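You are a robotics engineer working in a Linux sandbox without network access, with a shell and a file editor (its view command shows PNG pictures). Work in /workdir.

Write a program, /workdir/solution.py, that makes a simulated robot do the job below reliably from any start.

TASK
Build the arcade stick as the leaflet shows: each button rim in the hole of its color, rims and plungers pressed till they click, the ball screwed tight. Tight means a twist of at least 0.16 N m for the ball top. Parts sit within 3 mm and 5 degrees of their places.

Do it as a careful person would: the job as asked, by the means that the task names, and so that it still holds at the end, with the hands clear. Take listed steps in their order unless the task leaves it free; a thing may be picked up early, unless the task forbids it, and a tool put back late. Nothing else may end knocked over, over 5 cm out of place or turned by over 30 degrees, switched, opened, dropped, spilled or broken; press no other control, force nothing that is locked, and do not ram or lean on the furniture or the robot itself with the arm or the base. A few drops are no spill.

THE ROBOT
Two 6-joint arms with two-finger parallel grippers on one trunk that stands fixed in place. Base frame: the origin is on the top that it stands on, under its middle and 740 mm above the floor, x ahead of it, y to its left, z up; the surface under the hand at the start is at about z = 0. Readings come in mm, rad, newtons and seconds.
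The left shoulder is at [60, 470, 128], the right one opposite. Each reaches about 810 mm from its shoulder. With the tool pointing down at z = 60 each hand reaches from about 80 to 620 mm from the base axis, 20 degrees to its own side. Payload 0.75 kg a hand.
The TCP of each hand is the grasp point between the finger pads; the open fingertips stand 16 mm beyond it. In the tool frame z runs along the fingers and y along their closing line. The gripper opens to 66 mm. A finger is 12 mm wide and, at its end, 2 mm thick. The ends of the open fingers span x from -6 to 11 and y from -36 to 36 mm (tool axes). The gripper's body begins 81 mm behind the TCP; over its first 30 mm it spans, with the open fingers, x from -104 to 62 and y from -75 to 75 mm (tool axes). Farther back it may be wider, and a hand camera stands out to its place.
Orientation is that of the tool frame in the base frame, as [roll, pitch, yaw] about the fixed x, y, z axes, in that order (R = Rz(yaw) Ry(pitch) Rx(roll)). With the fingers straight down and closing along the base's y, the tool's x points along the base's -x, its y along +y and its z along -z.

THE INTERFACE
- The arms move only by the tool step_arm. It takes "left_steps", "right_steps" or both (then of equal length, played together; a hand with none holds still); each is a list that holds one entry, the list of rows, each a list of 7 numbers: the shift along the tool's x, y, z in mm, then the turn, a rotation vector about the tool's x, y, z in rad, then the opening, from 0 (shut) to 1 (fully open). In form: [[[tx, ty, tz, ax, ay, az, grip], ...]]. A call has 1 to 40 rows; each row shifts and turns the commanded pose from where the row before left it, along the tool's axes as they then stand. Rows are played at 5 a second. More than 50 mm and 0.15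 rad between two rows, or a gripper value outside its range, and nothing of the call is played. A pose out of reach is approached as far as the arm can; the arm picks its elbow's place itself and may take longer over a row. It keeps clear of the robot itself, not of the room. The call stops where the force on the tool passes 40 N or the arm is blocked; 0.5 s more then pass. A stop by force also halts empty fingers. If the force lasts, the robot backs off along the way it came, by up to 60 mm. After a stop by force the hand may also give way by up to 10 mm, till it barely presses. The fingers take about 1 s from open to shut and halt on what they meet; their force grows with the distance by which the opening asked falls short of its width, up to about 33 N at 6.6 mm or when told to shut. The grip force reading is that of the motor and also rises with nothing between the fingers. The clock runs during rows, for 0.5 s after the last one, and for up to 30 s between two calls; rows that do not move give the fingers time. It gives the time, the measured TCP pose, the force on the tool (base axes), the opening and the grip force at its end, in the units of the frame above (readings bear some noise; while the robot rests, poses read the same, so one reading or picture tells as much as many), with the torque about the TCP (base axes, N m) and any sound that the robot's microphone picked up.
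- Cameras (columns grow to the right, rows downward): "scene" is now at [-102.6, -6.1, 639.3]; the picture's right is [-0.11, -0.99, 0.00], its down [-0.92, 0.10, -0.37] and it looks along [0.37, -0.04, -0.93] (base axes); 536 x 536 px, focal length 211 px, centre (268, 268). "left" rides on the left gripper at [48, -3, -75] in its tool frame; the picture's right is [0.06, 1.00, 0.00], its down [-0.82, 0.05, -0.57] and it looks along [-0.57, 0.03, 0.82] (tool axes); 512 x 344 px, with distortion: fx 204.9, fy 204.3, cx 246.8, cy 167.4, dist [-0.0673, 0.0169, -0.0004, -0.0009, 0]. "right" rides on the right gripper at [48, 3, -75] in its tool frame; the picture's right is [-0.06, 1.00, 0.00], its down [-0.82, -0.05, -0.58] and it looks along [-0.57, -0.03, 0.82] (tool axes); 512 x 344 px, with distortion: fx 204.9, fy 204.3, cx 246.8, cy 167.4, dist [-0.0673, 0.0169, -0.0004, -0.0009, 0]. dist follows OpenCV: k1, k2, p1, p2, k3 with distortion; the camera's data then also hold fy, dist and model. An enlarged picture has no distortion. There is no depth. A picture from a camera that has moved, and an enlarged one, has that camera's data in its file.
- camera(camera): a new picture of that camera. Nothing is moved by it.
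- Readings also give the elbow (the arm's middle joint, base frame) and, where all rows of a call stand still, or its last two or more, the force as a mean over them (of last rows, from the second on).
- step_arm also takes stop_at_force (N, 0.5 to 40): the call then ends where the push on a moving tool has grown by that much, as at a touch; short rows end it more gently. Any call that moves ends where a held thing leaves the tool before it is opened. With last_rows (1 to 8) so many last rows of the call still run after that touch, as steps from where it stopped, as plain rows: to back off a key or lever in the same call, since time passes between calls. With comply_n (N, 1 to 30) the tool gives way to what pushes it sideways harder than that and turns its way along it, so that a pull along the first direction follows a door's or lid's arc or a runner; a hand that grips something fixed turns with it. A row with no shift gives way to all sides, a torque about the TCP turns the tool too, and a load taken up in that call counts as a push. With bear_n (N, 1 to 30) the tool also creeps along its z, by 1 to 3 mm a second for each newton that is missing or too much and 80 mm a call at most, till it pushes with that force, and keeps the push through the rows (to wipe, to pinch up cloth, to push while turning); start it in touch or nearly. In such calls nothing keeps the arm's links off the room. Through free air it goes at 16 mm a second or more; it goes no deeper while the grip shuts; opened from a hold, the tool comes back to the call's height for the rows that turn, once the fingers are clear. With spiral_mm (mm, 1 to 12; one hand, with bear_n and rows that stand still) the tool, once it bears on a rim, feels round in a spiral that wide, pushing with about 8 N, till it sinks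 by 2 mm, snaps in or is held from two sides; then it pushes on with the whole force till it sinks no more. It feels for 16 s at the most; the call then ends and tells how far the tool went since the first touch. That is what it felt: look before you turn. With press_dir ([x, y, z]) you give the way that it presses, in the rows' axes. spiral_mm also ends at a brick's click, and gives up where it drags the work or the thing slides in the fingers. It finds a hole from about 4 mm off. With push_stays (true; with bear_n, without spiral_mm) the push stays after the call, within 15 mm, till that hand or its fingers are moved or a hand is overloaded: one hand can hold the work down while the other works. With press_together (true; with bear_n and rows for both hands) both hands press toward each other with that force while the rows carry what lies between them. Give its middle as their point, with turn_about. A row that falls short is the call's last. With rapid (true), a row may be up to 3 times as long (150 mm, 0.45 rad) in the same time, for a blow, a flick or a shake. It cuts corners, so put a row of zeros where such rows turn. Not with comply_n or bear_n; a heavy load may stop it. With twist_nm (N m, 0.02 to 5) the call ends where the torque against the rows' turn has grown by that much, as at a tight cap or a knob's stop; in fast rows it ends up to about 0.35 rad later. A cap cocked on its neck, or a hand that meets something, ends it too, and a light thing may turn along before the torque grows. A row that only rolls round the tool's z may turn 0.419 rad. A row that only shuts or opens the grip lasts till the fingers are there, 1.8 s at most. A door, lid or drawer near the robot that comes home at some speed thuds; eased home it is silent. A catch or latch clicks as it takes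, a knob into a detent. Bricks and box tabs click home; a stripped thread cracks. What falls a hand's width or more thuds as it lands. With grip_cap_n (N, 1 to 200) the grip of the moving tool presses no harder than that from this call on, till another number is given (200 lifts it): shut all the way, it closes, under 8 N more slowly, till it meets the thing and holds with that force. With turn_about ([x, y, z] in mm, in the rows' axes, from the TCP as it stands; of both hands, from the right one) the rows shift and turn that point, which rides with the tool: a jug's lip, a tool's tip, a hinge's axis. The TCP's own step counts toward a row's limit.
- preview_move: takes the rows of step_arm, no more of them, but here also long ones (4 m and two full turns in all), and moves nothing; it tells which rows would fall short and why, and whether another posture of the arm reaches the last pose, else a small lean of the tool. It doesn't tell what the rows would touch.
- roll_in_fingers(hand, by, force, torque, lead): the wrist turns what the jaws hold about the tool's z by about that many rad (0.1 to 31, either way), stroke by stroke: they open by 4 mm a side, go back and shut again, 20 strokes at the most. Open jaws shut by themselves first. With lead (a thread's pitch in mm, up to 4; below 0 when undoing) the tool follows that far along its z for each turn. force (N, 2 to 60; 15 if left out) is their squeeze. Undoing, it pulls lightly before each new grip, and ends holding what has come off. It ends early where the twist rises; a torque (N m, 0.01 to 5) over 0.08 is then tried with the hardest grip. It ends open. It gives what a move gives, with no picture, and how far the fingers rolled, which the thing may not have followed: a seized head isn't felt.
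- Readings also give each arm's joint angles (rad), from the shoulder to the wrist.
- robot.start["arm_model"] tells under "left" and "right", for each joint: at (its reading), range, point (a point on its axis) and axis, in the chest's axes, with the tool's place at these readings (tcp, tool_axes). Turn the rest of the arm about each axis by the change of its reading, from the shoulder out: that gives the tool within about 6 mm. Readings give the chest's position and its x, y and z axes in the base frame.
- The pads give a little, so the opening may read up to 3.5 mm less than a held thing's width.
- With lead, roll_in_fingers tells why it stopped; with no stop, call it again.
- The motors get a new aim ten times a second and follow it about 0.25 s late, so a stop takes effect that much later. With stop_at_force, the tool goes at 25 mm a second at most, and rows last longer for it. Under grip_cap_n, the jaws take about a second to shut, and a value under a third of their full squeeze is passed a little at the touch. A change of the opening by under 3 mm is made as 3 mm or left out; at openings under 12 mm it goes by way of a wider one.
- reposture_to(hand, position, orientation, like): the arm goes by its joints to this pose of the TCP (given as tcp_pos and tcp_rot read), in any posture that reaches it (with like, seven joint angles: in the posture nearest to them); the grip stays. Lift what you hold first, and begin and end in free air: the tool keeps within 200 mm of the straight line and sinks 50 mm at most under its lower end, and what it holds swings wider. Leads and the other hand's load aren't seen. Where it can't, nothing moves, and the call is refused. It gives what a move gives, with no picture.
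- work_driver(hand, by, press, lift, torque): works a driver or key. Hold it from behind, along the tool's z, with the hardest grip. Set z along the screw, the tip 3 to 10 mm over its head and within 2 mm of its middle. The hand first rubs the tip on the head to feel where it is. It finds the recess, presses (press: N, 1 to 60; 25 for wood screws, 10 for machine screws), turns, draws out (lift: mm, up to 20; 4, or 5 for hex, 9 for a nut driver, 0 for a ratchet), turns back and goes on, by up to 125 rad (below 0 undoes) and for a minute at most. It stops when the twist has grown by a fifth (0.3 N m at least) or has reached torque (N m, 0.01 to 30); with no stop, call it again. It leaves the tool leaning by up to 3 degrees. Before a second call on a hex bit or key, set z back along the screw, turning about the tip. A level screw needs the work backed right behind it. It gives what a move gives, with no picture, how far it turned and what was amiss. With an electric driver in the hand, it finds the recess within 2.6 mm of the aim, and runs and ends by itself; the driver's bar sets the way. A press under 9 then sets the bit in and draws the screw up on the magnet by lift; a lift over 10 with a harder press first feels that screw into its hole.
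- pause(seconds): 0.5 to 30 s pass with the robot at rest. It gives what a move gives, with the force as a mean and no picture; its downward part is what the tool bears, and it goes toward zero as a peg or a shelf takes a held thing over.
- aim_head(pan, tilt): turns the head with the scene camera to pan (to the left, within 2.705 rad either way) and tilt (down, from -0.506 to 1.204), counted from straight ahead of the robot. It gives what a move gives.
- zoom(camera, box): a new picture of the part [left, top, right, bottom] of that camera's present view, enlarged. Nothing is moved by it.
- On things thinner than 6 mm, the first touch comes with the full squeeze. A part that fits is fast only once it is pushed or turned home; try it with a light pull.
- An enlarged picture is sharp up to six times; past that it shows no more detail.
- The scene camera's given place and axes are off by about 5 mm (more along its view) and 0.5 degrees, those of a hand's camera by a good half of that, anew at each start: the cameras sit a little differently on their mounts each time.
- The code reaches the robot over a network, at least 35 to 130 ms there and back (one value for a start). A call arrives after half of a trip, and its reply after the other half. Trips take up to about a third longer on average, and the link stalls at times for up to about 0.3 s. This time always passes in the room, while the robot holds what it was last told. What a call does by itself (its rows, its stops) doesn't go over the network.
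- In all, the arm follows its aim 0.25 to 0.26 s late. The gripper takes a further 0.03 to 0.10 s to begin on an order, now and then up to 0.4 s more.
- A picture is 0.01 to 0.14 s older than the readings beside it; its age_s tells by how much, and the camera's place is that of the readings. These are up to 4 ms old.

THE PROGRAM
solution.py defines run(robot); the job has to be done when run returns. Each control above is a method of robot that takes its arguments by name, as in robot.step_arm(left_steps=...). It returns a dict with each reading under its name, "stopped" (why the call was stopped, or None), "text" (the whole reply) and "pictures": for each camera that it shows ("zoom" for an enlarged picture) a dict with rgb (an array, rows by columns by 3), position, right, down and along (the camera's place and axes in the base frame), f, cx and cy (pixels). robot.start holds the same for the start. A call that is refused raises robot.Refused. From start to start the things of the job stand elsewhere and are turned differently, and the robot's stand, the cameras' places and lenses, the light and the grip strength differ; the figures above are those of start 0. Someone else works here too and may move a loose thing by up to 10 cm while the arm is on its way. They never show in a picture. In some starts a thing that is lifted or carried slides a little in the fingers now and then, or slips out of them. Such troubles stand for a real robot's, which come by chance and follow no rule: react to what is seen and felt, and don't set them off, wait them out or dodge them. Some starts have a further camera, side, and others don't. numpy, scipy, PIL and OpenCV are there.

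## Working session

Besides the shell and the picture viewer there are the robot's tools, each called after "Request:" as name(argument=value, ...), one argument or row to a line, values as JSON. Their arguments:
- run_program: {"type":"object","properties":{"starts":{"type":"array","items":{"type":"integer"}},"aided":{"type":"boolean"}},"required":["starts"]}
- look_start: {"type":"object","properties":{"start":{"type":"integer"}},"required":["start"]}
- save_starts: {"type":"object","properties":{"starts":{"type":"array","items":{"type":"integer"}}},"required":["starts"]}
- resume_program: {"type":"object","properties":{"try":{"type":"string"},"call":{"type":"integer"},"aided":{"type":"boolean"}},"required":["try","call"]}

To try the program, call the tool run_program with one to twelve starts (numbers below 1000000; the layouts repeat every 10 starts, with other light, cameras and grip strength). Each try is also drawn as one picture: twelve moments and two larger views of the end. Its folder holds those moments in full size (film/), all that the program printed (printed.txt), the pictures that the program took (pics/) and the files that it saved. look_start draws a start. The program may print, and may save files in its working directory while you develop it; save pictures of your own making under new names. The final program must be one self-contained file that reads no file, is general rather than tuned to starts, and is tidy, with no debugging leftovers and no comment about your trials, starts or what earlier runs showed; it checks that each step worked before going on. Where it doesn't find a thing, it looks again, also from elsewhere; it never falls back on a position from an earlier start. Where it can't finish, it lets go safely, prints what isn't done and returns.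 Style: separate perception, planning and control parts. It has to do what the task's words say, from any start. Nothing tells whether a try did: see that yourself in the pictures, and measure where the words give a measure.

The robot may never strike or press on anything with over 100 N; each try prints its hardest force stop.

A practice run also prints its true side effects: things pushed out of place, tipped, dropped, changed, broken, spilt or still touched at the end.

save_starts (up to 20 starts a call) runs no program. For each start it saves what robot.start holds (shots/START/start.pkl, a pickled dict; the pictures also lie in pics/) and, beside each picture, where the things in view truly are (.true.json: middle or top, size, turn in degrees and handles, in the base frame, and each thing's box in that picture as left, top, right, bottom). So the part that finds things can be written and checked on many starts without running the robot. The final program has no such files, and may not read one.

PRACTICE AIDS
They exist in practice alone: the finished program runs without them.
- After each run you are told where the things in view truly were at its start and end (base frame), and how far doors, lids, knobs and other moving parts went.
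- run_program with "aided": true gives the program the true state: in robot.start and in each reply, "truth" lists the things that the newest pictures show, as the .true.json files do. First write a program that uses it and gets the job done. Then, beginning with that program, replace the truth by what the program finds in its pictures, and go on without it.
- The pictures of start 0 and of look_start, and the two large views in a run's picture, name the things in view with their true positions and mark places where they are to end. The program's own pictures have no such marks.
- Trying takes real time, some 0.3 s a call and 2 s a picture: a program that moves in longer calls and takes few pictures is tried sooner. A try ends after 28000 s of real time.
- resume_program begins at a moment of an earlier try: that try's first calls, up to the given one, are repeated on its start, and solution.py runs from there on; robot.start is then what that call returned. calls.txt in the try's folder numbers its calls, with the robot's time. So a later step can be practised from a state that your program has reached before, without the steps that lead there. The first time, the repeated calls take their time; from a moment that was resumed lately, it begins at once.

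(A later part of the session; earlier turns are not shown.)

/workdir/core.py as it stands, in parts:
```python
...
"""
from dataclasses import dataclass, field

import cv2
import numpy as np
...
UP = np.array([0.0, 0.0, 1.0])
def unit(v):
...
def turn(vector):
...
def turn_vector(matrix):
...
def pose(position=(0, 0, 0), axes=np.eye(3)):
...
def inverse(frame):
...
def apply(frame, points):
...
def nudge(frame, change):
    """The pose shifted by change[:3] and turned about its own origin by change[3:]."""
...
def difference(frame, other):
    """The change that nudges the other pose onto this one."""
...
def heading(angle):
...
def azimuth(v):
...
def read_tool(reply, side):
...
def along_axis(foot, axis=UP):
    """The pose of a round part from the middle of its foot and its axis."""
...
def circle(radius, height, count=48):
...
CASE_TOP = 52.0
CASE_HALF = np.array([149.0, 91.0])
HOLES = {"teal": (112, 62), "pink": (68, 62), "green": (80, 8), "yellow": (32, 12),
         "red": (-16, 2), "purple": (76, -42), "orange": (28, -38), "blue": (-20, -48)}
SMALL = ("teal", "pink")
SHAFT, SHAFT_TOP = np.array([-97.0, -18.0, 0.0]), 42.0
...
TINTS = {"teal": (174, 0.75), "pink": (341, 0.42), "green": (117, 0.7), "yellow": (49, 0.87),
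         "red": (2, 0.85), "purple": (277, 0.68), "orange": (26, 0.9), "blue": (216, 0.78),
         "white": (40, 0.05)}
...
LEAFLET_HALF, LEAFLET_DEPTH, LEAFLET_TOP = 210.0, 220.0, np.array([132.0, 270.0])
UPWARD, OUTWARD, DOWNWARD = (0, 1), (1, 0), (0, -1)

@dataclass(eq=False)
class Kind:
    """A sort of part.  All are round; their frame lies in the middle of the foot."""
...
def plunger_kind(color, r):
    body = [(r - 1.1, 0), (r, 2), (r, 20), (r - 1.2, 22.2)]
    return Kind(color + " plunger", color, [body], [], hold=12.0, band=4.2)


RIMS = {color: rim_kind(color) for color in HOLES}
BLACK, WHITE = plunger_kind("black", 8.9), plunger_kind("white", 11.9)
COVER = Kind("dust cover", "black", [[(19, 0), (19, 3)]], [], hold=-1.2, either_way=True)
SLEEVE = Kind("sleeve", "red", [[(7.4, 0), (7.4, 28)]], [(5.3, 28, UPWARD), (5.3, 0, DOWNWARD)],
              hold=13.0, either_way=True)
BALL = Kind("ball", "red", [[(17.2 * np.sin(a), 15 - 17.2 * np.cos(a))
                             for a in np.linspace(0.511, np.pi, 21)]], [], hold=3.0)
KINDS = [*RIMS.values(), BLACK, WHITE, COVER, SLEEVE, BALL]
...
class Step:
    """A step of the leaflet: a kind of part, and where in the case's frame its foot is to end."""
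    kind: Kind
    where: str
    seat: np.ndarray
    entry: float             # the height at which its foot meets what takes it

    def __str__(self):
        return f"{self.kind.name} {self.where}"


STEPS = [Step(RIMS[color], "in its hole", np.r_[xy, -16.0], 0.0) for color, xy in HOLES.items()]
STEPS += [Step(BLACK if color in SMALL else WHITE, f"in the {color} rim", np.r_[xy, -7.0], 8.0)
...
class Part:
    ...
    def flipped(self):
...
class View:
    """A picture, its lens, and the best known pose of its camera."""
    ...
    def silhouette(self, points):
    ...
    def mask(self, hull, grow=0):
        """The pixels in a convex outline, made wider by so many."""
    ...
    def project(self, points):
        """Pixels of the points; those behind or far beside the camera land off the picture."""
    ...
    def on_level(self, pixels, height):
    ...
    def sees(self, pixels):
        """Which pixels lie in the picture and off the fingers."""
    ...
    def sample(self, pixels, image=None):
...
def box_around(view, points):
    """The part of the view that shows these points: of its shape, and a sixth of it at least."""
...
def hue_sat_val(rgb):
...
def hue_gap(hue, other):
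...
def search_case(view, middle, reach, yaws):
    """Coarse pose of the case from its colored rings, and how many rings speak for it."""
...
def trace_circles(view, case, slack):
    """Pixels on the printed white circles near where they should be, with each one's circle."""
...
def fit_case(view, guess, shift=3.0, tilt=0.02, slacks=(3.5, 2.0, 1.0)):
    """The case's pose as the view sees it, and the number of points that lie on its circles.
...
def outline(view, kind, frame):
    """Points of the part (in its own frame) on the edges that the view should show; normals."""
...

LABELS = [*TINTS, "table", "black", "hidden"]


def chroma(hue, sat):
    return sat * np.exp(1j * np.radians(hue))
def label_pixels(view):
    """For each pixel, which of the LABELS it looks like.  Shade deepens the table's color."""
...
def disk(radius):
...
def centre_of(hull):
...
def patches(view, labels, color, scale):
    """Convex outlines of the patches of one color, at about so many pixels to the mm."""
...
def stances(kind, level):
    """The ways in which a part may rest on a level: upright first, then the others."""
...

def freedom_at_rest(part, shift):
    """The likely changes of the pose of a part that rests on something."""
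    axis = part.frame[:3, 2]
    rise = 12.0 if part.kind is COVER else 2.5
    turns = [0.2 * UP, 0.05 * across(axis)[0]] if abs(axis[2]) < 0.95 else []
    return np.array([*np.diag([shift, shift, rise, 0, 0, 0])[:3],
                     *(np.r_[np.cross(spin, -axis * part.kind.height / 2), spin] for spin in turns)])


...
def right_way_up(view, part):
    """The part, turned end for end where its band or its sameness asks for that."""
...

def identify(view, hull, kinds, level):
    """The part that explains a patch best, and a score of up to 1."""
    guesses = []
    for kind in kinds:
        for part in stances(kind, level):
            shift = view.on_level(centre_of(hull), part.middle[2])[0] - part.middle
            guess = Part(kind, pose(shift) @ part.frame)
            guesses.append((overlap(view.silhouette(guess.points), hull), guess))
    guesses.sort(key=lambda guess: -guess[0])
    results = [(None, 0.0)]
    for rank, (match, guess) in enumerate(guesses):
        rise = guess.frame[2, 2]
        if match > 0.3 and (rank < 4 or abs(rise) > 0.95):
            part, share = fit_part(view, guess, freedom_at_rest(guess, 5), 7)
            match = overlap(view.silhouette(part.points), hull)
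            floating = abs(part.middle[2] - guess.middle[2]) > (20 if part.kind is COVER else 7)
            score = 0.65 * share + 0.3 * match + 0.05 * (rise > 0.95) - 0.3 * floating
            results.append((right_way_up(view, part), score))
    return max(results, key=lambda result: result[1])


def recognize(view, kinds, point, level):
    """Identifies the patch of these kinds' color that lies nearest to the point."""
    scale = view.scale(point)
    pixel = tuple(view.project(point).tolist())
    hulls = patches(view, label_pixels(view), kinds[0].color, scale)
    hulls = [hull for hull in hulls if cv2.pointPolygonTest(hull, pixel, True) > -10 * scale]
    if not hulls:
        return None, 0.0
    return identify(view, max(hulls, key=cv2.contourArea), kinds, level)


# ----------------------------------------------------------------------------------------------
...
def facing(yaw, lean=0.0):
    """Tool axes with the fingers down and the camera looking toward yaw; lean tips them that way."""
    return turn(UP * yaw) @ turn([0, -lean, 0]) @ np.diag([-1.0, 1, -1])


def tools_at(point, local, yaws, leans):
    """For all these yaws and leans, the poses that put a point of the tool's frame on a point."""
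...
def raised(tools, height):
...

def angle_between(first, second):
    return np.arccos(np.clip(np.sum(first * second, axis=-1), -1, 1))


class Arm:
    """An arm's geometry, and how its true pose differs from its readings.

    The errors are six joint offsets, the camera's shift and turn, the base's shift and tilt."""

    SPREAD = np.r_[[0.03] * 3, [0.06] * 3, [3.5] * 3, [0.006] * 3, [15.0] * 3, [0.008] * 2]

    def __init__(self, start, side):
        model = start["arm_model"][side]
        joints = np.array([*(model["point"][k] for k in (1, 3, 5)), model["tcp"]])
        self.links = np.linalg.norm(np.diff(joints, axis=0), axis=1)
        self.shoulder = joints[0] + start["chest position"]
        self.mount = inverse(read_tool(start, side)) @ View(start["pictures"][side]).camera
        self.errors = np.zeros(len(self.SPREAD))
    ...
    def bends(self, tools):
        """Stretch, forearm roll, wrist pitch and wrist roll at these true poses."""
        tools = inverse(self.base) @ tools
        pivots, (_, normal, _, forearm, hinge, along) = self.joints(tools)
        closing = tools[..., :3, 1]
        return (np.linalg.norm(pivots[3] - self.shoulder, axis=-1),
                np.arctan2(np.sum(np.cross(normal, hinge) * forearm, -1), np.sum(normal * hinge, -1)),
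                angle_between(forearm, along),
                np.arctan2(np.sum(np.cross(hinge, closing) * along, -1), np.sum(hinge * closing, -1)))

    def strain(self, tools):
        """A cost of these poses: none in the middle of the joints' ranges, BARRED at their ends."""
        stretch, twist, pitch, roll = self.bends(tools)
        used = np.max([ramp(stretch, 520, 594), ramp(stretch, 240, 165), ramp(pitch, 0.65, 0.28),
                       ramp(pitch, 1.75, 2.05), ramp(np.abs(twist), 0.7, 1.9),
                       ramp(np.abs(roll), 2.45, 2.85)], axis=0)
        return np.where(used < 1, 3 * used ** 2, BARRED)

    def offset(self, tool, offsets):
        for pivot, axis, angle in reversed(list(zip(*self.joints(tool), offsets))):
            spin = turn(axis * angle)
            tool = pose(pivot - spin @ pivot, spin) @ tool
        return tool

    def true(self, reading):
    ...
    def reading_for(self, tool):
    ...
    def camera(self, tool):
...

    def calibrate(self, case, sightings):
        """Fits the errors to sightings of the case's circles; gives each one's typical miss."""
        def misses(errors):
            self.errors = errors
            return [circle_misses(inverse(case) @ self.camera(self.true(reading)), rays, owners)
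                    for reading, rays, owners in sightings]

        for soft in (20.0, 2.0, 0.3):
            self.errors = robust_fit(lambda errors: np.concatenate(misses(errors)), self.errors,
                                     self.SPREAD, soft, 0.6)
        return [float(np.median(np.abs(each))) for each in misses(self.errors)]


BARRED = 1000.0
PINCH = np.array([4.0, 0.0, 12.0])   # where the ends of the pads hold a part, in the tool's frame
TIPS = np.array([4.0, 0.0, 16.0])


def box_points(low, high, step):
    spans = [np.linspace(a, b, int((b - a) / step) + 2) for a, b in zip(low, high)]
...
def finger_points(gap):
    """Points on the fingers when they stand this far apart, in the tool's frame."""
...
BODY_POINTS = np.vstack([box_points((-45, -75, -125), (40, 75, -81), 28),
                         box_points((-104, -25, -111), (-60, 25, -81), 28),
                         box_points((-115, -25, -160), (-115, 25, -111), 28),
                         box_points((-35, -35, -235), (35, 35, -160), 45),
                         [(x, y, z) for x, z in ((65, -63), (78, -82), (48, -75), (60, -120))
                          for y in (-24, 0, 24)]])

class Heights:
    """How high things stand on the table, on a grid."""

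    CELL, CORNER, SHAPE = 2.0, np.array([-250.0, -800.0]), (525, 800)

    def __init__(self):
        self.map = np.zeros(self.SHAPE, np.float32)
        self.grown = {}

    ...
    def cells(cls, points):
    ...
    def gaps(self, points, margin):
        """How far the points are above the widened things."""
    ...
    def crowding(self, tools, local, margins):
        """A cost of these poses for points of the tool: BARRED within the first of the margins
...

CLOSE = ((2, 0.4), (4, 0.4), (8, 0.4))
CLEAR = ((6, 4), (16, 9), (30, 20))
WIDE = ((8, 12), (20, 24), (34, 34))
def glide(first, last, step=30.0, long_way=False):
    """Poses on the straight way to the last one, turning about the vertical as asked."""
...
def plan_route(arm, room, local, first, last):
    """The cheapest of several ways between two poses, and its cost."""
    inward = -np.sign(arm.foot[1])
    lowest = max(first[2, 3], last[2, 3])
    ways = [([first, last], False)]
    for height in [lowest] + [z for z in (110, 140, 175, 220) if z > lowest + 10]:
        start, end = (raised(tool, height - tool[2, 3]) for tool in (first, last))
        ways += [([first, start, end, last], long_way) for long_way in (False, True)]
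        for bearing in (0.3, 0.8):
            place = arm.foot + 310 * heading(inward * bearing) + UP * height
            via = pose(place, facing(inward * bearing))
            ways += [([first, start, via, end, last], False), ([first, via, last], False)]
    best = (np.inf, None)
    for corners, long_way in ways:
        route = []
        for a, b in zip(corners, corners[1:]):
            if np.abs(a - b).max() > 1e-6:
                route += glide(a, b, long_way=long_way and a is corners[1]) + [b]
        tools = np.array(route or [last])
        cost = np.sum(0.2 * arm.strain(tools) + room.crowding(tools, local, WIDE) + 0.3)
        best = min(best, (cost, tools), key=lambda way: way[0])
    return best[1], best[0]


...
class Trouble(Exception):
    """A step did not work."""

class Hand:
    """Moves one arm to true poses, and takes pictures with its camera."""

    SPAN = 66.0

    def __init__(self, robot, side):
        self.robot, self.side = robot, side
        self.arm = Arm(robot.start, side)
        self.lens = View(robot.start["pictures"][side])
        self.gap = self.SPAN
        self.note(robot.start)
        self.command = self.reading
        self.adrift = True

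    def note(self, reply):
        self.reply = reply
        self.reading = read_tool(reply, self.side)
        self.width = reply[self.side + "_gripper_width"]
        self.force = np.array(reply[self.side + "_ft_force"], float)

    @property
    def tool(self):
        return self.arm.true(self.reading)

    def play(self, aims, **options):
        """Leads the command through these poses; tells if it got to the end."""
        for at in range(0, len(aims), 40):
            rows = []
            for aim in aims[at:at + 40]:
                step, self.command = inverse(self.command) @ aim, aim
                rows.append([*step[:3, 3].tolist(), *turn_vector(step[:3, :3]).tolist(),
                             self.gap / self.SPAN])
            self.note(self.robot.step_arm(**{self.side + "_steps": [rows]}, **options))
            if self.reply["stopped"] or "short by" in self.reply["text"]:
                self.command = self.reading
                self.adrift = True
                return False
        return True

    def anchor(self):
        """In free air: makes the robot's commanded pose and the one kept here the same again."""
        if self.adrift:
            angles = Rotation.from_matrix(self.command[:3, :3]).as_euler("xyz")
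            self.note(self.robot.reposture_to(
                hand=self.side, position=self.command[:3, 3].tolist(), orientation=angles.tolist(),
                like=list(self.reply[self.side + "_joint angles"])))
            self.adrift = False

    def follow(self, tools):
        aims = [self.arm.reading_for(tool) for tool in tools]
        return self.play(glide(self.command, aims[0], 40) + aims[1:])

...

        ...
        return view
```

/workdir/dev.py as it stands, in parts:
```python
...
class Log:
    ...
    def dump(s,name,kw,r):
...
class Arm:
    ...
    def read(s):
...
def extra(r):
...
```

```bash
cd /workdir && python3 - <<'E'
p='/workdir/src/b_kit.py'; s=open(p).read()
s=s.replace('''    body = [(r - 1.1, 0), (r, 2), (r, 20), (r - 1.2, 22.2)]
    return Kind(color + " plunger", color, [body], [], hold=12.0, band=4.2)''','''    body = [(r - 1.1, 0), (r, 2), (r, 20), (r - 1.3, 22)]
    creases = [(r, 2.2, OUTWARD), (r, 5.8, OUTWARD)]
    return Kind(color + " plunger", color, [body], creases, hold=12.0, band=4.0)''')
s=s.replace('plunger_kind("black", 8.9), plunger_kind("white", 11.9)','plunger_kind("black", 8.8), plunger_kind("white", 11.8)')
s=s.replace('[[(7.4, 0), (7.4, 28)]], [(5.3, 28, UPWARD), (5.3, 0, DOWNWARD)]','[[(7.45, 0), (7.45, 28)]], [(5.9, 28, UPWARD), (5.9, 0, DOWNWARD)]')
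s=s.replace('[[(19, 0), (19, 3)]]','[[(18.9, 0), (18.9, 3)]]')
s=s.replace('''    entry: float             # the height at which its foot meets what takes it
''','''    entry: float             # this far above its seat, the foot meets what takes it
    drop: float              # the fingers bring it down to this far above its seat
''')
i=s.index('STEPS = ['); j=s.index('@dataclass(eq=False)\nclass Part')
s=s[:i]+'''STEPS = [Step(RIMS[color], "in its hole", np.r_[xy, -16.0], 16, 0) for color, xy in HOLES.items()]
STEPS += [Step(BLACK if color in SMALL else WHITE, f"in the {color} rim", np.r_[xy, -7.0], 15, 5.5)
          for color, xy in HOLES.items()]
STEPS += [Step(kind, "on the shaft", SHAFT + UP * height, SHAFT_TOP - height, drop)
          for kind, height, drop in ((COVER, 0.0, 3), (SLEEVE, 3.0, 2), (BALL, 31.0, 8))]


'''+s[j:]
open(p,'w').write(s)

p='/workdir/src/e_find.py'; s=open(p).read()
s=s.replace('''    return np.array([*np.diag([shift, shift, rise, 0, 0, 0])[:3],
                     *(np.r_[np.cross(spin, -axis * part.kind.height / 2), spin] for spin in turns)])
''','''    return freedom_of(part, np.diag([shift, shift, rise]), turns, part.middle)
''')
s=s.replace('''def freedom_at_rest(''','''def freedom_of(part, shifts, turns, pivot):
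    """Changes of a part's pose: these shifts, and these turns about the pivot."""
    arm = part.frame[:3, 3] - pivot
    return np.array([*(np.r_[shift, 0, 0, 0] for shift in shifts),
                     *(np.r_[np.cross(spin, arm), spin] for spin in turns)])


def freedom_at_rest(''')
s=s.replace('''def identify(view''','''def true_color(view, part):
    """A rim, as the one of its size whose hue it has."""
    if part.kind not in RIMS.values():
        return part
    inside = (view.mask(view.silhouette(part.points)) > 0) & (view.hidden == 0)
    hue, sat, val = (channel[inside] for channel in hue_sat_val(view.rgb))
    mean = np.degrees(np.angle(np.sum(chroma(hue, sat) * val ** 2)))
    alike = [kind for kind in RIMS.values() if kind.radius == part.kind.radius]
    return Part(min(alike, key=lambda kind: hue_gap(mean, TINTS[kind.color][0])), part.frame)


def identify(view''')
s=s.replace('''            results.append((right_way_up(view, part), score))''','''            results.append((true_color(view, right_way_up(view, part)), score))''')
s=s.replace('''    """Identifies the patch of these kinds' color that lies nearest to the point."""''','''    """The part of one of these kinds, all of one color, that lies at the point; or None."""''')
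s=s.replace('''    if not hulls:
        return None, 0.0
    return identify(view, max(hulls, key=cv2.contourArea), kinds, level)
''','''    if not hulls:
        return None
    part, score = identify(view, max(hulls, key=cv2.contourArea), kinds, level)
    return part if score > 0.66 else None
''')
open(p,'w').write(s)

p='/workdir/src/l_room.py'; s=open(p).read()
i=s.index('class Heights'); j=s.index('CLOSE = ')
heights=s[i:j]
s=s[:i]+s[j:]
s=s.replace('BARRED = 1000.0\n','')
s=s.replace('CLOSE = ((2, 0.4), (4, 0.4), (8, 0.4))','CLOSE = ((2, -2), (4, -2), (8, -2))')
s=s.replace('''        cost = np.sum(0.2 * arm.strain(tools) + room.crowding(tools, local, WIDE) + 0.3)
        best = min(best, (cost, tools), key=lambda way: way[0])
    return best[1], best[0]''','''        used = arm.usage(tools)
        if used.max() < max(1.05, arm.usage(first) + 0.02):
            cost = np.sum(0.6 * used ** 2 + room.crowding(tools, local, WIDE) + 0.3)
            best = min(best, (cost, tools), key=lambda way: way[0])
    return best[1]''')
s=s.replace('''"""The cheapest of several ways between two poses, and its cost."""''','''"""The cheapest of several ways between two poses, or None if the joints allow none."""''')
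open(p,'w').write(s)
open('/workdir/src/f_bench.py','w').write('\n\nBARRED = 1000.0\n\n\n'+heights+'''PLACES = Heights.places()


def case_corners(case, grow=0.0):
    x, y = CASE_HALF + grow
    return apply(case, [(-x, -y, 0), (-x, y, 0), (x, y, 0), (x, -y, 0)])


def leaflet_slices(frame, half):
    """The wedge as a stair of flat slices that encloses it."""
    back, top = LEAFLET_TOP / 18
    return [apply(frame, [(x, y, top * (k + 1)) for x in (back * k, LEAFLET_DEPTH)
                          for y in (-half, half)]) for k in range(18)]


def find_leaflet(evidence):
    """The leaflet's frame: it covers its own width of table, with bare table before and beside."""
    offsets = Heights.CELL * (np.indices((281, 281)).transpose(1, 2, 0) - 140)
    best = (-np.inf, None)
    for yaw in np.radians(np.arange(-30, 31)):
        x, y = np.moveaxis(offsets @ turn(UP * yaw)[:2, :2], -1, 0)
        under = (x > 0) & (x < 60) & (abs(y) < LEAFLET_HALF)
        around = (x > -20) & (x < 60) & (abs(y) < LEAFLET_HALF + 20) & ~under
        kernel = around / around.sum() - under / under.sum()
        scores = cv2.filter2D(evidence, -1, kernel.astype(np.float32))
        at = np.unravel_index(np.argmax(scores), scores.shape)
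        best = max(best, (scores[at], pose(PLACES[at], turn(UP * yaw))), key=lambda fit: fit[0])
    return best[1] if best[0] > 1.0 else None


class Bench:
    """What is known of the table and the things on it."""

    def __init__(self, case):
        self.case, self.leaflet = case, None
        self.loose, self.done = [], []
        self.bare = np.zeros(Heights.SHAPE, bool)
        self.covered = np.zeros(Heights.SHAPE, bool)

    def seated(self, step, above=0.0, case=None):
        seat = apply(self.case if case is None else case, step.seat)
        return Part(step.kind, along_axis(seat + UP * above))

    def parts(self):
        return self.loose + [self.seated(step) for step in self.done]

    def missing(self):
        """The kinds of which the steps need more than are known."""
        return [kind for kind in KINDS if sum(step.kind is kind for step in STEPS)
                > sum(part.kind is kind for part in self.parts())]

    def add(self, part):
        self.loose = [other for other in self.loose
                      if np.linalg.norm(other.middle - part.middle) > 14] + [part]
        self.covered &= np.linalg.norm(PLACES - part.middle * [1, 1, 0], axis=-1) > (
            part.kind.radius + 9)

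    def on_case(self, points):
        return np.all(np.abs(apply(inverse(self.case), points)[..., :2]) < CASE_HALF, axis=-1)

    def level_under(self, point):
        return CASE_TOP if self.on_case(point) else 0.0

    def room(self, feet=(), without=None):
        """The heights of all known things, the robot's own pole and arm bases among them.

        Till the leaflet is found, a wider one is taken to stand right behind the case."""
        room, corners = Heights(), case_corners(self.case, 2)
        guess = pose([corners[:, 0].max(), 0, 0])
        for points in [corners, apply(self.case, SHAFT + circle(5, SHAFT_TOP + 1)), circle(60, 700),
                       *(foot + circle(105, 200) for foot in feet),
                       *(part.points for part in self.parts() if part is not without),
                       *(leaflet_slices(guess, LEAFLET_HALF + 70) if self.leaflet is None
                         else leaflet_slices(self.leaflet, LEAFLET_HALF + 4))]:
            room.add(points)
        return room

    def clutter(self):
        """Things of unknown shape: where the table was looked at and never seen."""
        clutter = Heights()
        unknown = (self.covered & ~self.bare).astype(np.uint8)
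        clutter.map[cv2.morphologyEx(unknown, cv2.MORPH_OPEN, disk(3)) > 0] = 40
        return clutter

    def free_spots(self):
        """Places with bare table all around, on a coarse grid."""
        free = self.bare & (self.room().map == 0)
        space = Heights.CELL * cv2.distanceTransform(free.astype(np.uint8), cv2.DIST_L2, 3)
        return PLACES[::20, ::20][space[::20, ::20] > 40]

    def known_pixels(self, view, with_case):
        known = np.zeros_like(view.hidden)
        things = [part.points for part in self.parts()]
        if with_case:
            corners = case_corners(self.case)
            things.append(np.linspace(corners, np.roll(corners, 1, axis=0), 12).reshape(-1, 3))
            things[-1] = np.vstack([things[-1], things[-1] * [1, 1, 0]])
        for points in things:
            known |= view.mask(view.silhouette(points), 3)
        return known

    def take_in(self, view, labels):
        """Notes where a view shows bare table, and where something that is not known."""
        pixels = view.project(PLACES)
        seen = view.sees(pixels) & (np.linalg.norm(PLACES - view.camera[:3, 3], axis=-1) < 430)
        table = view.sample(pixels, (labels == LABELS.index("table")).astype(np.float32)) > 0.9
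        known = view.sample(pixels, self.known_pixels(view, True)) > 0
        self.bare |= seen & table & ~known
        self.covered |= seen & ~table & ~known

    def place_leaflet(self):
        self.leaflet = find_leaflet(np.where(self.bare, 1, -1.0 * self.covered).astype(np.float32))

    def suspects(self, view, labels, color):
        """Where patches of this color lie on the table that may be parts not yet known."""
        known = self.known_pixels(view, True)
        table = labels == LABELS.index("table")
        for hull in patches(view, labels, color, 0.8):
            point = view.on_level(centre_of(hull), 12)[0]
            scale = view.scale(point)
            inside = view.mask(hull)
            around = (view.mask(hull, 14 * scale) > inside) & (view.hidden == 0)
            if (np.linalg.norm(point - view.camera[:3, 3]) < 400 and point[2] < view.camera[2, 3]
                    and 9 < np.sqrt(cv2.contourArea(hull)) / scale < 52
                    and view.sees(np.vstack([hull + 2, hull - 2])).all()
                    and known[inside > 0].mean() < 0.5 and table[around].mean() > 0.25):
                yield point
''')

p='/workdir/src/k_arm.py'; s=open(p).read()
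i=s.index('    def strain('); j=s.index('    def offset(')
s=s[:i]+'''    def usage(self, tools):
        """How near these poses bring a joint to its end: 0 when far from it, 1 when just short."""
        stretch, twist, pitch, roll = self.bends(tools)
        return np.max([0 * roll, (stretch - 520) / 74, (240 - stretch) / 75, (0.65 - pitch) / 0.37,
                       (pitch - 1.75) / 0.3, (abs(twist) - 0.7) / 1.2, (abs(roll) - 2.45) / 0.4],
                      axis=0)

    def strain(self, tools):
        used = self.usage(tools)
        return np.where(used < 1, 3 * used ** 2, BARRED)

'''+s[j:]
s=s.replace('self.SPREAD, soft, 0.6)','self.SPREAD, soft, 1.8)').replace('[15.0] * 3, [0.008] * 2]','15, 15, 1, [0.005] * 2]')
s=s.replace('''"""Tool axes with the fingers down and the camera looking toward yaw; lean tips them that way."""''','''"""Tool axes: fingers down, the camera looking toward yaw; lean tips the fingers that way."""''')
s=s.replace('''        closing = tools[..., :3, 1]
        return (np.linalg.norm(pivots[3] - self.shoulder, axis=-1),
                np.arctan2(np.sum(np.cross(normal, hinge) * forearm, -1), np.sum(normal * hinge, -1)),
                angle_between(forearm, along),
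                np.arctan2(np.sum(np.cross(hinge, closing) * along, -1), np.sum(hinge * closing, -1)))
''','''        return (np.linalg.norm(pivots[3] - self.shoulder, axis=-1),
                angle_about(forearm, normal, hinge), angle_about(hinge, forearm, along),
                angle_about(along, hinge, tools[..., :3, 1]))
''').replace('''def angle_between(first, second):
    return np.arccos(np.clip(np.sum(first * second, axis=-1), -1, 1))''','''def angle_about(axis, first, second):
    return np.arctan2(np.sum(np.cross(first, second) * axis, -1), np.sum(first * second, -1))''')
open(p,'w').write(s)
p='/workdir/src/a_head.py'; s=open(p).read()
s=s.replace('from dataclasses import dataclass, field\n','from dataclasses import dataclass\nfrom functools import lru_cache\n')
open(p,'w').write(s)
E
cat > src/m_plan.py <<'E'


YAWS = np.arange(24) * np.pi / 12
LEANS = np.radians(np.arange(-172.5, 181, 7.5))
HOVER = 52.0
OPEN_HAND = np.vstack([BODY_POINTS, finger_points(66)])


def in_sight(distance):
    """A point of the tool's frame that the camera sees well, at this distance."""
    return np.array([48, 0, -75]) + distance * np.array([-0.24, 0, 0.97])


def calibration_poses(arm, room, case, count):
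    """Poses that look at the case from postures as unlike as can be, in order of wrist roll."""
    tools = np.concatenate([tools_at(case[:3, 3], in_sight(distance), YAWS,
                                     (-0.5, -0.25, 0.05, 0.35, 0.6)) for distance in (190, 260)])
    tools = tools[arm.strain(tools) + room.crowding(tools, OPEN_HAND, ((38, 35),)) < 2.5]
    if len(tools) < count:
        return tools
    traits = np.column_stack(arm.bends(tools)) / [110, 0.4, 0.4, 1.2]
    chosen = [int(np.argmax(traits[:, 3]))]
    while len(chosen) < count:
        apart = np.linalg.norm(traits[:, None] - traits[chosen], axis=2).min(axis=1)
        chosen.append(int(np.argmax(apart)))
    return tools[sorted(chosen, key=lambda k: traits[k, 3])]


def search_points(bench):
    """A coarse grid over the table and the case's top, where parts may lie."""
    points = PLACES[110:440:15, 130:680:15].reshape(-1, 3)
    return points + UP * (10 + CASE_TOP * bench.on_case(points))[:, None]


def lookouts(arm, lens, room, blinds, points):
    """Poses to search from, and for each one the points that its camera has a good view of."""
    spots = [np.array([x, y, 10.0]) for x in range(40, 601, 70) for y in range(-480, 481, 80)]
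    tools = np.concatenate([tools_at(spot, in_sight(255), YAWS[::3], (-0.15, 0.25))
                            for spot in spots if np.linalg.norm(spot - arm.foot) < 620])
    tools = tools[arm.strain(tools) < 2.2]
    tools = tools[room.crowding(tools, OPEN_HAND, ((36, 35),)) == 0]
    corners = points[:, None] + circle(26, 0, 6)
    sights = []
    for tool in tools:
        lens.camera = arm.camera(tool)
        rays = lens.camera[:3, 3] - points
        clear = [blinds.gaps(points + share * rays, 0) > 0 for share in (0.06, 0.15, 0.4)]
        sights.append(lens.sees(lens.project(corners)).all(axis=1) & np.all(clear, axis=0)
                      & (unit(rays)[:, 2] > 0.7))
    return tools, np.array(sights).reshape(len(tools), len(points))


@lru_cache(None)
def grips(kind):
    """Poses of the tool in a part's frame, by lean and yaw.  The ball is held on the tool's axis."""
    if kind is BALL:
        return tools_at(UP * kind.hold, TIPS * UP, YAWS, [0.0])[None]
    rows = []
    for lean in LEANS:
        corner = 4 * abs(np.cos(lean)) + 5 * abs(np.sin(lean))
        height = kind.hold + corner if abs(lean) < 1.8 else kind.height - 10 - corner
        rows.append(tools_at(UP * height, PINCH, YAWS, [lean]))
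    return np.array(rows)


def opening_for(kind, spare=16):
    return 2 * kind.radius + spare


@dataclass
class Move:
    """One arm takes a part with one of its grips, and brings it to a goal with another yaw."""
    arm: Arm
    lean: int
    pick: np.ndarray
    place: np.ndarray
    goal: Part
    final: bool


class Planner:
    """Weighs the ways of taking hold of a part, by the joints' strain and the room around."""

    STOPOVER = 9.0

    def __init__(self, arms, bench, without=None):
        self.arms, self.bench = arms, bench
        self.room = bench.room([arm.foot for arm in arms], without)
        self.clutter = bench.clutter()

    def costs(self, arm, tools, gap, hover=HOVER):
        costs = np.full(tools.shape[:-2], BARRED)
        usable = (tools[..., 2, 2] < -0.5) & (abs(tools[..., 2, 1]) < 0.14)
        costs[usable] = np.maximum(arm.strain(tools[usable]),
                                   arm.strain(raised(tools[usable], hover)))
        usable = costs < BARRED
        if usable.any():
            tools = tools[usable]
            for local, margins in ((finger_points(gap), CLOSE), (BODY_POINTS, CLEAR)):
                costs[usable] += self.room.crowding(tools, local, margins)
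                costs[usable] += np.minimum(self.clutter.crowding(tools, local, margins) / 2, 10)
            costs[usable] += 1.5 * (1 + tools[:, 2, 2]) / 0.13
        return costs

    def grip_costs(self, part, spare=16, hover=HOVER):
        """The cost of each grip of a part, by arm, lean and yaw."""
        tools, gap = part.frame @ grips(part.kind), opening_for(part.kind, spare)
        return np.array([self.costs(arm, tools, gap, hover) for arm in self.arms])

    def stopovers(self, part, goal):
        """Ways of setting a part down on the table in between, each with a cost of its detour."""
        def detour(spot):
            return (np.linalg.norm(spot - part.middle) + np.linalg.norm(spot - goal.middle)) / 250

        poses = stances(part.kind, 0.0)[:1]
        if part.frame[2, 2] < 0.9:
            poses += [Part(part.kind, along_axis(UP * part.kind.radius, heading(yaw)))
                      for yaw in YAWS[::3]]
        return [(Part(part.kind, pose(spot) @ each.frame), self.STOPOVER + detour(spot))
                for spot in sorted(self.bench.free_spots(), key=detour)[:90] for each in poses]

    def next_move(self, part, step):
        """The first move of the cheapest chain that brings the part to the step's place."""
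        goal = self.bench.seated(step, step.drop)
        ways = [part, part.flipped()] if part.kind.either_way and part.frame[2, 2] < 0.5 else [part]
        starts = np.array([self.grip_costs(way) for way in ways])
        first = starts.min(axis=(0, 3))
        stops, tolls = [goal], np.zeros(1)
        tables = [self.grip_costs(goal, 8, step.entry - step.drop + 40)]
        if (first + tables[0].min(axis=2)).min() > first.min() + self.STOPOVER + 4:
            more = self.stopovers(part, goal)
            stops, tolls = stops + [stop for stop, _ in more], np.array([0] + [t for _, t in more])
            tables += [self.grip_costs(stop) for stop in stops[1:]]
        best = np.array(tables).min(axis=3)
        onward = np.r_[0, np.full(len(stops) - 1, np.inf)]
        for _ in range(3):
            after = (best + onward[:, None, None]).min(axis=0)
            onward[1:] = tolls[1:] + (best[1:] + after).min(axis=(1, 2), initial=np.inf)
        totals = first + best + onward[:, None, None]
        if totals.min() >= BARRED:
            return None
        stop, arm, lean = np.unravel_index(np.argmin(totals), totals.shape)
        way, yaw = np.unravel_index(np.argmin(starts[:, arm, lean]), (len(ways), len(YAWS)))
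        pick = ways[way].frame @ grips(part.kind)[lean, yaw]
        places = stops[stop].frame @ grips(part.kind)[lean]
        rolls = self.arms[arm].bends(np.array([pick, *places]))[3]
        place = places[np.argmin(tables[stop][arm, lean] + 0.2 * abs(rolls[1:] - rolls[0]))]
        part.frame = ways[way].frame
        return Move(self.arms[arm], lean, pick, place, stops[stop], stop == 0)

    def fingertip_press(self, top, gap, arm, near):
        """The pose in which the fingertips, this far apart, press on a point."""
        tools = np.concatenate([tools_at(top, TIPS + [4 * np.clip(lean / 0.15, -1, 1), 0, 0], YAWS,
                                         [lean]) for lean in LEANS[abs(LEANS) < 0.7]])
        costs = self.costs(arm, tools, gap, 30) + 0.3 * abs(arm.bends(tools)[3] - arm.bends(near)[3])
        return tools[np.argmin(costs)] if costs.min() < BARRED else None
E
python3 - <<'E'
p='/workdir/src/p_hand.py'; s=open(p).read()
s=s[:s.index('class Hand:')]+'''class Hand:
    """Moves one arm to true poses, and takes pictures with its camera."""

    SPAN = 66.0

    def __init__(self, robot, side):
        self.robot, self.side = robot, side
        self.arm = Arm(robot.start, side)
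        self.lens = View(robot.start["pictures"][side])
        self.hide_fingers(self.lens, read_tool(robot.start, side), self.SPAN)
        self.gap, self.snaps = self.SPAN, 0
        self.note(robot.start)
        self.command, self.adrift = self.reading, True
        self.lead = np.zeros(6)   # by how much the command has to lead the soft arm
        self.held = None          # the part in the fingers, in the tool's frame

    def note(self, reply):
        self.reply = reply
        self.reading = read_tool(reply, self.side)
        self.width = reply[self.side + "_gripper_width"]
        self.force = np.array(reply[self.side + "_ft_force"], float)
        self.snaps += "snap" in reply["text"].partition("heard")[2]

    @property
    def tool(self):
        return self.arm.true(self.reading)

    @property
    def load(self):
        return Part(self.held.kind, self.tool @ self.held.frame)

    def play(self, aims, **options):
        """Leads the command through these poses; tells if it got to the end."""
        for at in range(0, len(aims), 40):
            rows = []
            for aim in aims[at:at + 40]:
                step, self.command = inverse(self.command) @ aim, aim
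                rows.append([*step[:3, 3].tolist(), *turn_vector(step[:3, :3]).tolist(),
                             self.gap / self.SPAN])
            self.note(self.robot.step_arm(**{self.side + "_steps": [rows]}, **options))
            if self.reply["stopped"] or "short by" in self.reply["text"]:
                self.lose_track()
                return False
        return True

    def lose_track(self):
        self.command, self.adrift, self.lead = self.reading, True, np.zeros(6)

    def anchor(self):
        """In free air: makes the robot's commanded pose and the one kept here the same again."""
        if self.adrift:
            angles = Rotation.from_matrix(self.command[:3, :3]).as_euler("xyz")
            with suppress(self.robot.Refused):
                self.note(self.robot.reposture_to(
                    hand=self.side, position=self.command[:3, 3].tolist(),
                    orientation=angles.tolist(), like=list(self.reply[self.side + "_joint angles"])))
                self.adrift = False

    def follow(self, tools):
        aims = [self.arm.reading_for(tool) for tool in tools]
        self.lead = np.zeros(6)
        return self.play(glide(self.command, aims[0], 40) + aims[1:])

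    def creep(self, goal, sideways=1.0):
        """One short move.  What the arm falls short by is added to the lead for the next one."""
        aim = self.arm.reading_for(goal)
        if not self.play(glide(self.command, nudge(aim, self.lead), 8)):
            return False
        gains = np.array([sideways, sideways, 1, *[0.7 * sideways] * 3])
        self.lead = self.lead + gains * difference(aim, self.reading)
        return True

    def approach(self, goal, heights):
        """Comes down to the goal in stages, so that the joints' friction is the same in each."""
        for height in heights:
            if not self.creep(raised(goal, height)):
                raise Trouble("the hand was stopped on its way down")

    def sink(self, goal, give):
        """Goes down in small steps: to the goal, till something snaps, till the force is at its
        limit, or till the command lies by `give` beyond what holds the hand up.  Gives the rest."""
        free, snaps = self.lead[2], self.snaps
        for _ in range(45):
            rest = self.tool[2, 3] - goal[2, 3]
            beyond = free - self.lead[2]
            if rest < 0.5 or self.snaps > snaps or beyond > give or self.force[2] > 35:
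                break
            if not self.creep(raised(goal, max(rest - 2.5, 0)), 1.0 if beyond < 1.5 else 0.3):
                break
        return self.tool[2, 3] - goal[2, 3]

    def relax(self):
        """Takes the push off what the hand touches."""
        self.lead = np.zeros(6)
        self.play(glide(self.command, raised(self.reading, 3), 8))

    def rise(self, height):
        return self.follow(glide(self.tool, raised(self.tool, height), 15))

    def set_gap(self, gap):
        self.gap = float(np.clip(gap, 0, self.SPAN))
        self.play([self.command])

    @staticmethod
    def hide_fingers(view, tool, gap):
        points = finger_points(gap)
        for finger in (points[points[:, 1] > 0], points[points[:, 1] < 0]):
            view.hidden |= view.mask(view.silhouette(apply(tool, finger)), view.focal[0] / 80)

    def look(self, points=None):
        """An enlarged picture that takes in these points, or the whole view."""
        self.lens.camera = self.arm.camera(self.tool)
        reply = self.robot.zoom(camera=self.side, box=box_around(self.lens, points))
        view = View(reply["pictures"]["zoom"])
        view.reading = view.camera @ inverse(self.arm.mount)
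        view.camera = self.arm.camera(self.arm.true(view.reading))
        self.hide_fingers(view, self.arm.true(view.reading), max(self.width, 0.1))
        return view

    def look_at(self, point, radius):
        return self.look(point + radius * np.vstack([np.eye(3), -np.eye(3)]))
'''
open(p,'w').write(s)
p='/workdir/src/a_head.py'; s=open(p).read()
s=s.replace('from dataclasses','from contextlib import suppress\nfrom dataclasses')
open(p,'w').write(s)
E
cat > src/q_scout.py <<'E'


class Scout:
    """Takes the hands around the table, and finds out with their cameras what is where."""

    def __init__(self, robot):
        self.robot = robot
        self.hands = [Hand(robot, side) for side in ("left", "right")]
        self.arms = [hand.arm for hand in self.hands]
        self.bench = None

    def room(self, without=None):
        return self.bench.room([arm.foot for arm in self.arms], without)

    @staticmethod
    def berth(hand):
        return pose(hand.arm.foot + [290, 0, 200], facing(0))

    def park(self, hand):
        if np.linalg.norm(hand.tool[:3, 3] - self.berth(hand)[:3, 3]) > 40:
            self.move(hand, self.berth(hand))

    def move(self, hand, goal):
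        hand.anchor()
        local = [BODY_POINTS, finger_points(max(hand.gap, hand.width))]
        local += [hand.held.points[::3]] if hand.held else []
        route = plan_route(hand.arm, self.room(), np.vstack(local), hand.tool, goal)
        if route is None or not hand.follow(route):
            raise Trouble(f"the {hand.side} hand did not get to its goal")

    def travel(self, hand, goal):
        """Moves a hand through free air, with the other one out of its way."""
        self.park(self.hands[1 - self.hands.index(hand)])
        self.move(hand, goal)

    def find_case(self):
        view = View(self.robot.start["pictures"]["scene"])
        case, votes = search_case(view, (270, 0), 220, np.radians(np.arange(0, 360, 2)))
        self.bench = Bench(case)

    def calibrate(self, hand):
        """Looks at the case from several postures, and fits the arm's errors to what it sees."""
        case, sightings = self.bench.case, []
        yaws = azimuth(case[:3, 0]) + np.radians(np.arange(-10, 11, 2))
        for tool in calibration_poses(hand.arm, self.room(), case, 8):
            self.travel(hand, tool)
            hand.play([hand.command] * 2)
            view = hand.look(case_corners(case, 10 if len(sightings) < 2 else -10))
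            seen, _ = search_case(view, case[:2, 3], 60, yaws)
            seen, count = fit_case(view, seen, 15, 0.08, slacks=(6, 5, 4, 3, 2, 1.5, 1, 1))
            if count > 120:
                pixels, owners = trace_circles(view, seen, 1.0)
                sightings.append((view.reading, view.rays(pixels) @ view.camera[:3, :3], owners))
                misses = hand.arm.calibrate(case, sightings)
        if len(sightings) < 4 or max(misses) > 0.6:
            raise Trouble(f"the {hand.side} hand's views of the case do not agree")

    def scan(self, hand, colors):
        """One look around: a closer look at each patch that may be a part, and the bare table."""
        view = hand.look()
        labels = label_pixels(view)
        for color in colors:
            for point in self.bench.suspects(view, labels, color):
                kinds = [kind for kind in KINDS if kind.color == color]
                part = recognize(hand.look_at(point, 34), kinds, point, 0.0)
                if part:
                    self.bench.add(part)
        self.bench.take_in(view, labels)

    def search(self, weigh, found, least):
        """Looks around from the poses that show most of what is still wanted, till found() or till
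        no pose shows as much as `least`.  weigh(points) tells how much each is wanted at first."""
        points, room = search_points(self.bench), self.room()
        blinds = self.bench.room([arm.foot for arm in self.arms], guess=False)
        wanted = weigh(points)
        options = [(hand, *lookouts(hand.arm, hand.lens, room, blinds, points))
                   for hand in self.hands]
        last = self.hands[1]
        while not found():
            choices = []
            for hand, tools, sights in options:
                away = np.linalg.norm(tools[:, :3, 3] - hand.tool[:3, 3], axis=1)
                worth = (sights @ wanted) / (1 + away / 900 + 0.7 * (hand is not last))
                k = np.argmax(worth)
                choices.append((worth[k], hand, tools[k], sights[k]))
            worth, last, tool, sight = max(choices, key=lambda choice: choice[0])
            if worth < least:
                return False
            wanted = np.where(sight, 0.08 * wanted, wanted)
            last.gap = last.SPAN
            self.travel(last, tool)
            last.play([last.command])
            missing = {kind.color for kind in self.bench.missing()}
            self.scan(last, [color for color in SEARCH_ORDER if color in missing])
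        return True

    def survey(self):
        bench = self.bench
        self.search(lambda points: 1.0 - bench.on_case(points), lambda: False, 9)
        bench.place_leaflet()
        self.search(lambda points: 1.0 - bench.on_case(points) - 0.9 * bench.is_bare(points),
                    lambda: not bench.missing(), 0.5)
E
python3 - <<'E'
p='/workdir/src/f_bench.py'; s=open(p).read()
s=s.replace('''    def room(self, feet=(), without=None):''','''    def is_bare(self, points):
        """Whether the table has been seen all around these points."""
        rows, cols = np.round(Heights.cells(points)).astype(int).T
        return cv2.erode(self.bare.astype(np.uint8), disk(8))[rows, cols] > 0

    def room(self, feet=(), without=None, guess=True):''')
i=s.index('        Till the leaflet is found'); j=s.index('    def clutter')
s=s[:i]+'''        Till the leaflet is found, the guess is a wider one that stands right behind the case."""
        room, corners = Heights(), case_corners(self.case, 2)
        things = [corners, apply(self.case, SHAFT + circle(5, SHAFT_TOP + 1)), circle(60, 700),
                  *(foot + circle(105, 200) for foot in feet),
                  *(part.points for part in self.parts() if part is not without)]
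        if self.leaflet is not None:
            things += leaflet_slices(self.leaflet, LEAFLET_HALF + 4)
        elif guess:
            things += leaflet_slices(pose([corners[:, 0].max(), 0, 0]), LEAFLET_HALF + 70)
        for points in things:
            room.add(points)
        return room

'''+s[j:]
open(p,'w').write(s)
p='/workdir/src/e_find.py'; s=open(p).read()
s=s.replace('''LABELS = [*TINTS, "table", "black", "hidden"]
''','''LABELS = [*TINTS, "table", "black", "hidden"]
# The inside of a rim may look red or black, so those colors come last.
SEARCH_ORDER = [*(color for color in TINTS if color != "red"), "red", "black"]
''')
open(p,'w').write(s)
E
./build.sh; python3 -c "import core"; cat > devrun.py <<'E'
"""Dev harness: logging, drawing and state saving around core.py"""
import sys, os, pickle, time, traceback
import core
from core import *
from dev import extra
np.set_printoptions(suppress=True,precision=1,linewidth=170)
DEG=np.array([1,1,1,57.3,57.3,57.3])
class R:
    def __init__(s,robot,n=0): s.r=robot; s.n=n; s.start=robot.start; s.Refused=robot.Refused; s.t=0
    def __getattr__(s,name):
        fn=getattr(s.r,name)
        def g(**kw):
            try: r=fn(**kw)
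            except s.Refused as e: print('REFUSED',name,e); raise
            s.n+=1; s.t=r.get('time',s.t); x=extra(r) if name!='zoom' else ('heard' in r['text'] and r['text'][-80:])
            if x and name!='reposture_to' or r.get('stopped'): print(f'  [{s.n}] {name}:',r.get('stopped') or '',x)
            return r
        return g
ROB=[None]; T0=time.time()
def wrapf(obj,name,after):
    fn=getattr(obj,name)
    def g(*a,**k):
        r=fn(*a,**k); after(r,*a,**k); return r
    setattr(obj,name,g)
def draw(view,part,tag,guess=None):
    im=np.ascontiguousarray(view.rgb.astype(np.uint8)[:,:,::-1])
    for p,c in ((guess,(255,0,255)),(part,(0,255,0))):
        if p is not None:
            for u in view.project(apply(p.frame,outline(view,p.kind,p.frame)[0])): cv2.circle(im,(int(u[0]*4-2),int(u[1]*4-2)),4,c,-1,cv2.LINE_AA,2)
    n=f'v{ROB[0].n:04d}_{tag}'.replace(' ','_'); os.makedirs('v',exist_ok=True); cv2.imwrite(f'v/{n}.jpg',im)
    d=dict(view.__dict__); d['steps']={}; d['rgb']=view.rgb.astype(np.uint8)
    pickle.dump((d,[(p.kind.name,p.frame) if p is not None else None for p in (part,guess)]),open(f'v/{n}.pkl','wb'))
def hook():
    def idf(r,view,hull,kinds,level):
        p,sc=r; print(f'  [{ROB[0].n}] identify',kinds[0].color,'->',p and p.kind.name,round(sc,2),p and p.middle,p and p.frame[:3,2]); draw(view,p,'id_'+kinds[0].color)
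    wrapf(core,'identify',idf)
    def cal(r,s,case,sight):
        if len(sight)>=7: e=s.errors; print('  cal',np.round(r,2).tolist(),np.degrees(e[:6]),e[6:9],e[12:15],np.degrees(e[15:]).round(2).tolist())
    wrapf(Arm,'calibrate',cal)
    wrapf(Scout,'move',lambda r,s,h,g:print(f' [{ROB[0].n}] t={ROB[0].t:.0f}/{time.time()-T0:.0f} move',h.side,g[:3,3],'off',difference(h.tool,g)*DEG))
    wrapf(Hand,'creep',lambda r,h,g,*a:print(f'   [{ROB[0].n}] creep z={g[2,3]:.1f}',difference(h.tool,g)*DEG,'lead',h.lead[:3],'F',h.force,'w',h.width))
class P(pickle.Pickler):
    def persistent_id(s,o):
        if isinstance(o,R): return 'robot'
        if isinstance(o,Kind): return 'K%d'%KINDS.index(o)
        if isinstance(o,Step): return 'S%d'%STEPS.index(o)
class U(pickle.Unpickler):
    def persistent_load(s,i): return ROB[0] if i=='robot' else (KINDS if i[0]=='K' else STEPS)[int(i[1:])]
def save(job,tag):
    os.makedirs('st',exist_ok=True); P(open(f'st/{ROB[0].n}.pkl','wb')).dump(job); print('SAVED',tag,'at call',ROB[0].n)
def loadjob(f): return U(open(f,'rb')).load()
def loadview(f):
    d,ps=pickle.load(open(f,'rb')); v=View.__new__(View); v.__dict__.update(d); v.rgb=v.rgb.astype(np.float32)
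    return v,*[p and Part([k for k in KINDS if k.name==p[0]][0],p[1]) for p in ps]
def begin(robot,n=0):
    sys.stdout=open('out.txt','w',buffering=1); ROB[0]=R(robot,n); hook(); return ROB[0]
def bmap(b,f='map.png'):
    im=np.dstack([b.covered*160,b.bare*160,(b.clutter().map>0)*200]).astype(np.uint8)
    im[b.room().map>0]//=2; im[b.room().map>0]+=80
    cv2.imwrite(f,im[100:475,50:750][::-1,::-1])
E
cat > solution.py <<'E'
import sys; sys.path.insert(0,'/workdir')
from devrun import *
def run(robot):
    r=begin(robot)
    try:
        s=Scout(r); s.find_case()
        for h in s.hands: s.calibrate(h)
        save(s,'cal'); s.survey(); save(s,'survey'); bmap(s.bench)
        print('missing',[k.name for k in s.bench.missing()],len(s.bench.loose),s.bench.leaflet[:3,3],time.time()-T0)
    except Exception: traceback.print_exc(file=sys.stdout)
E
```

```text
(no output)
```

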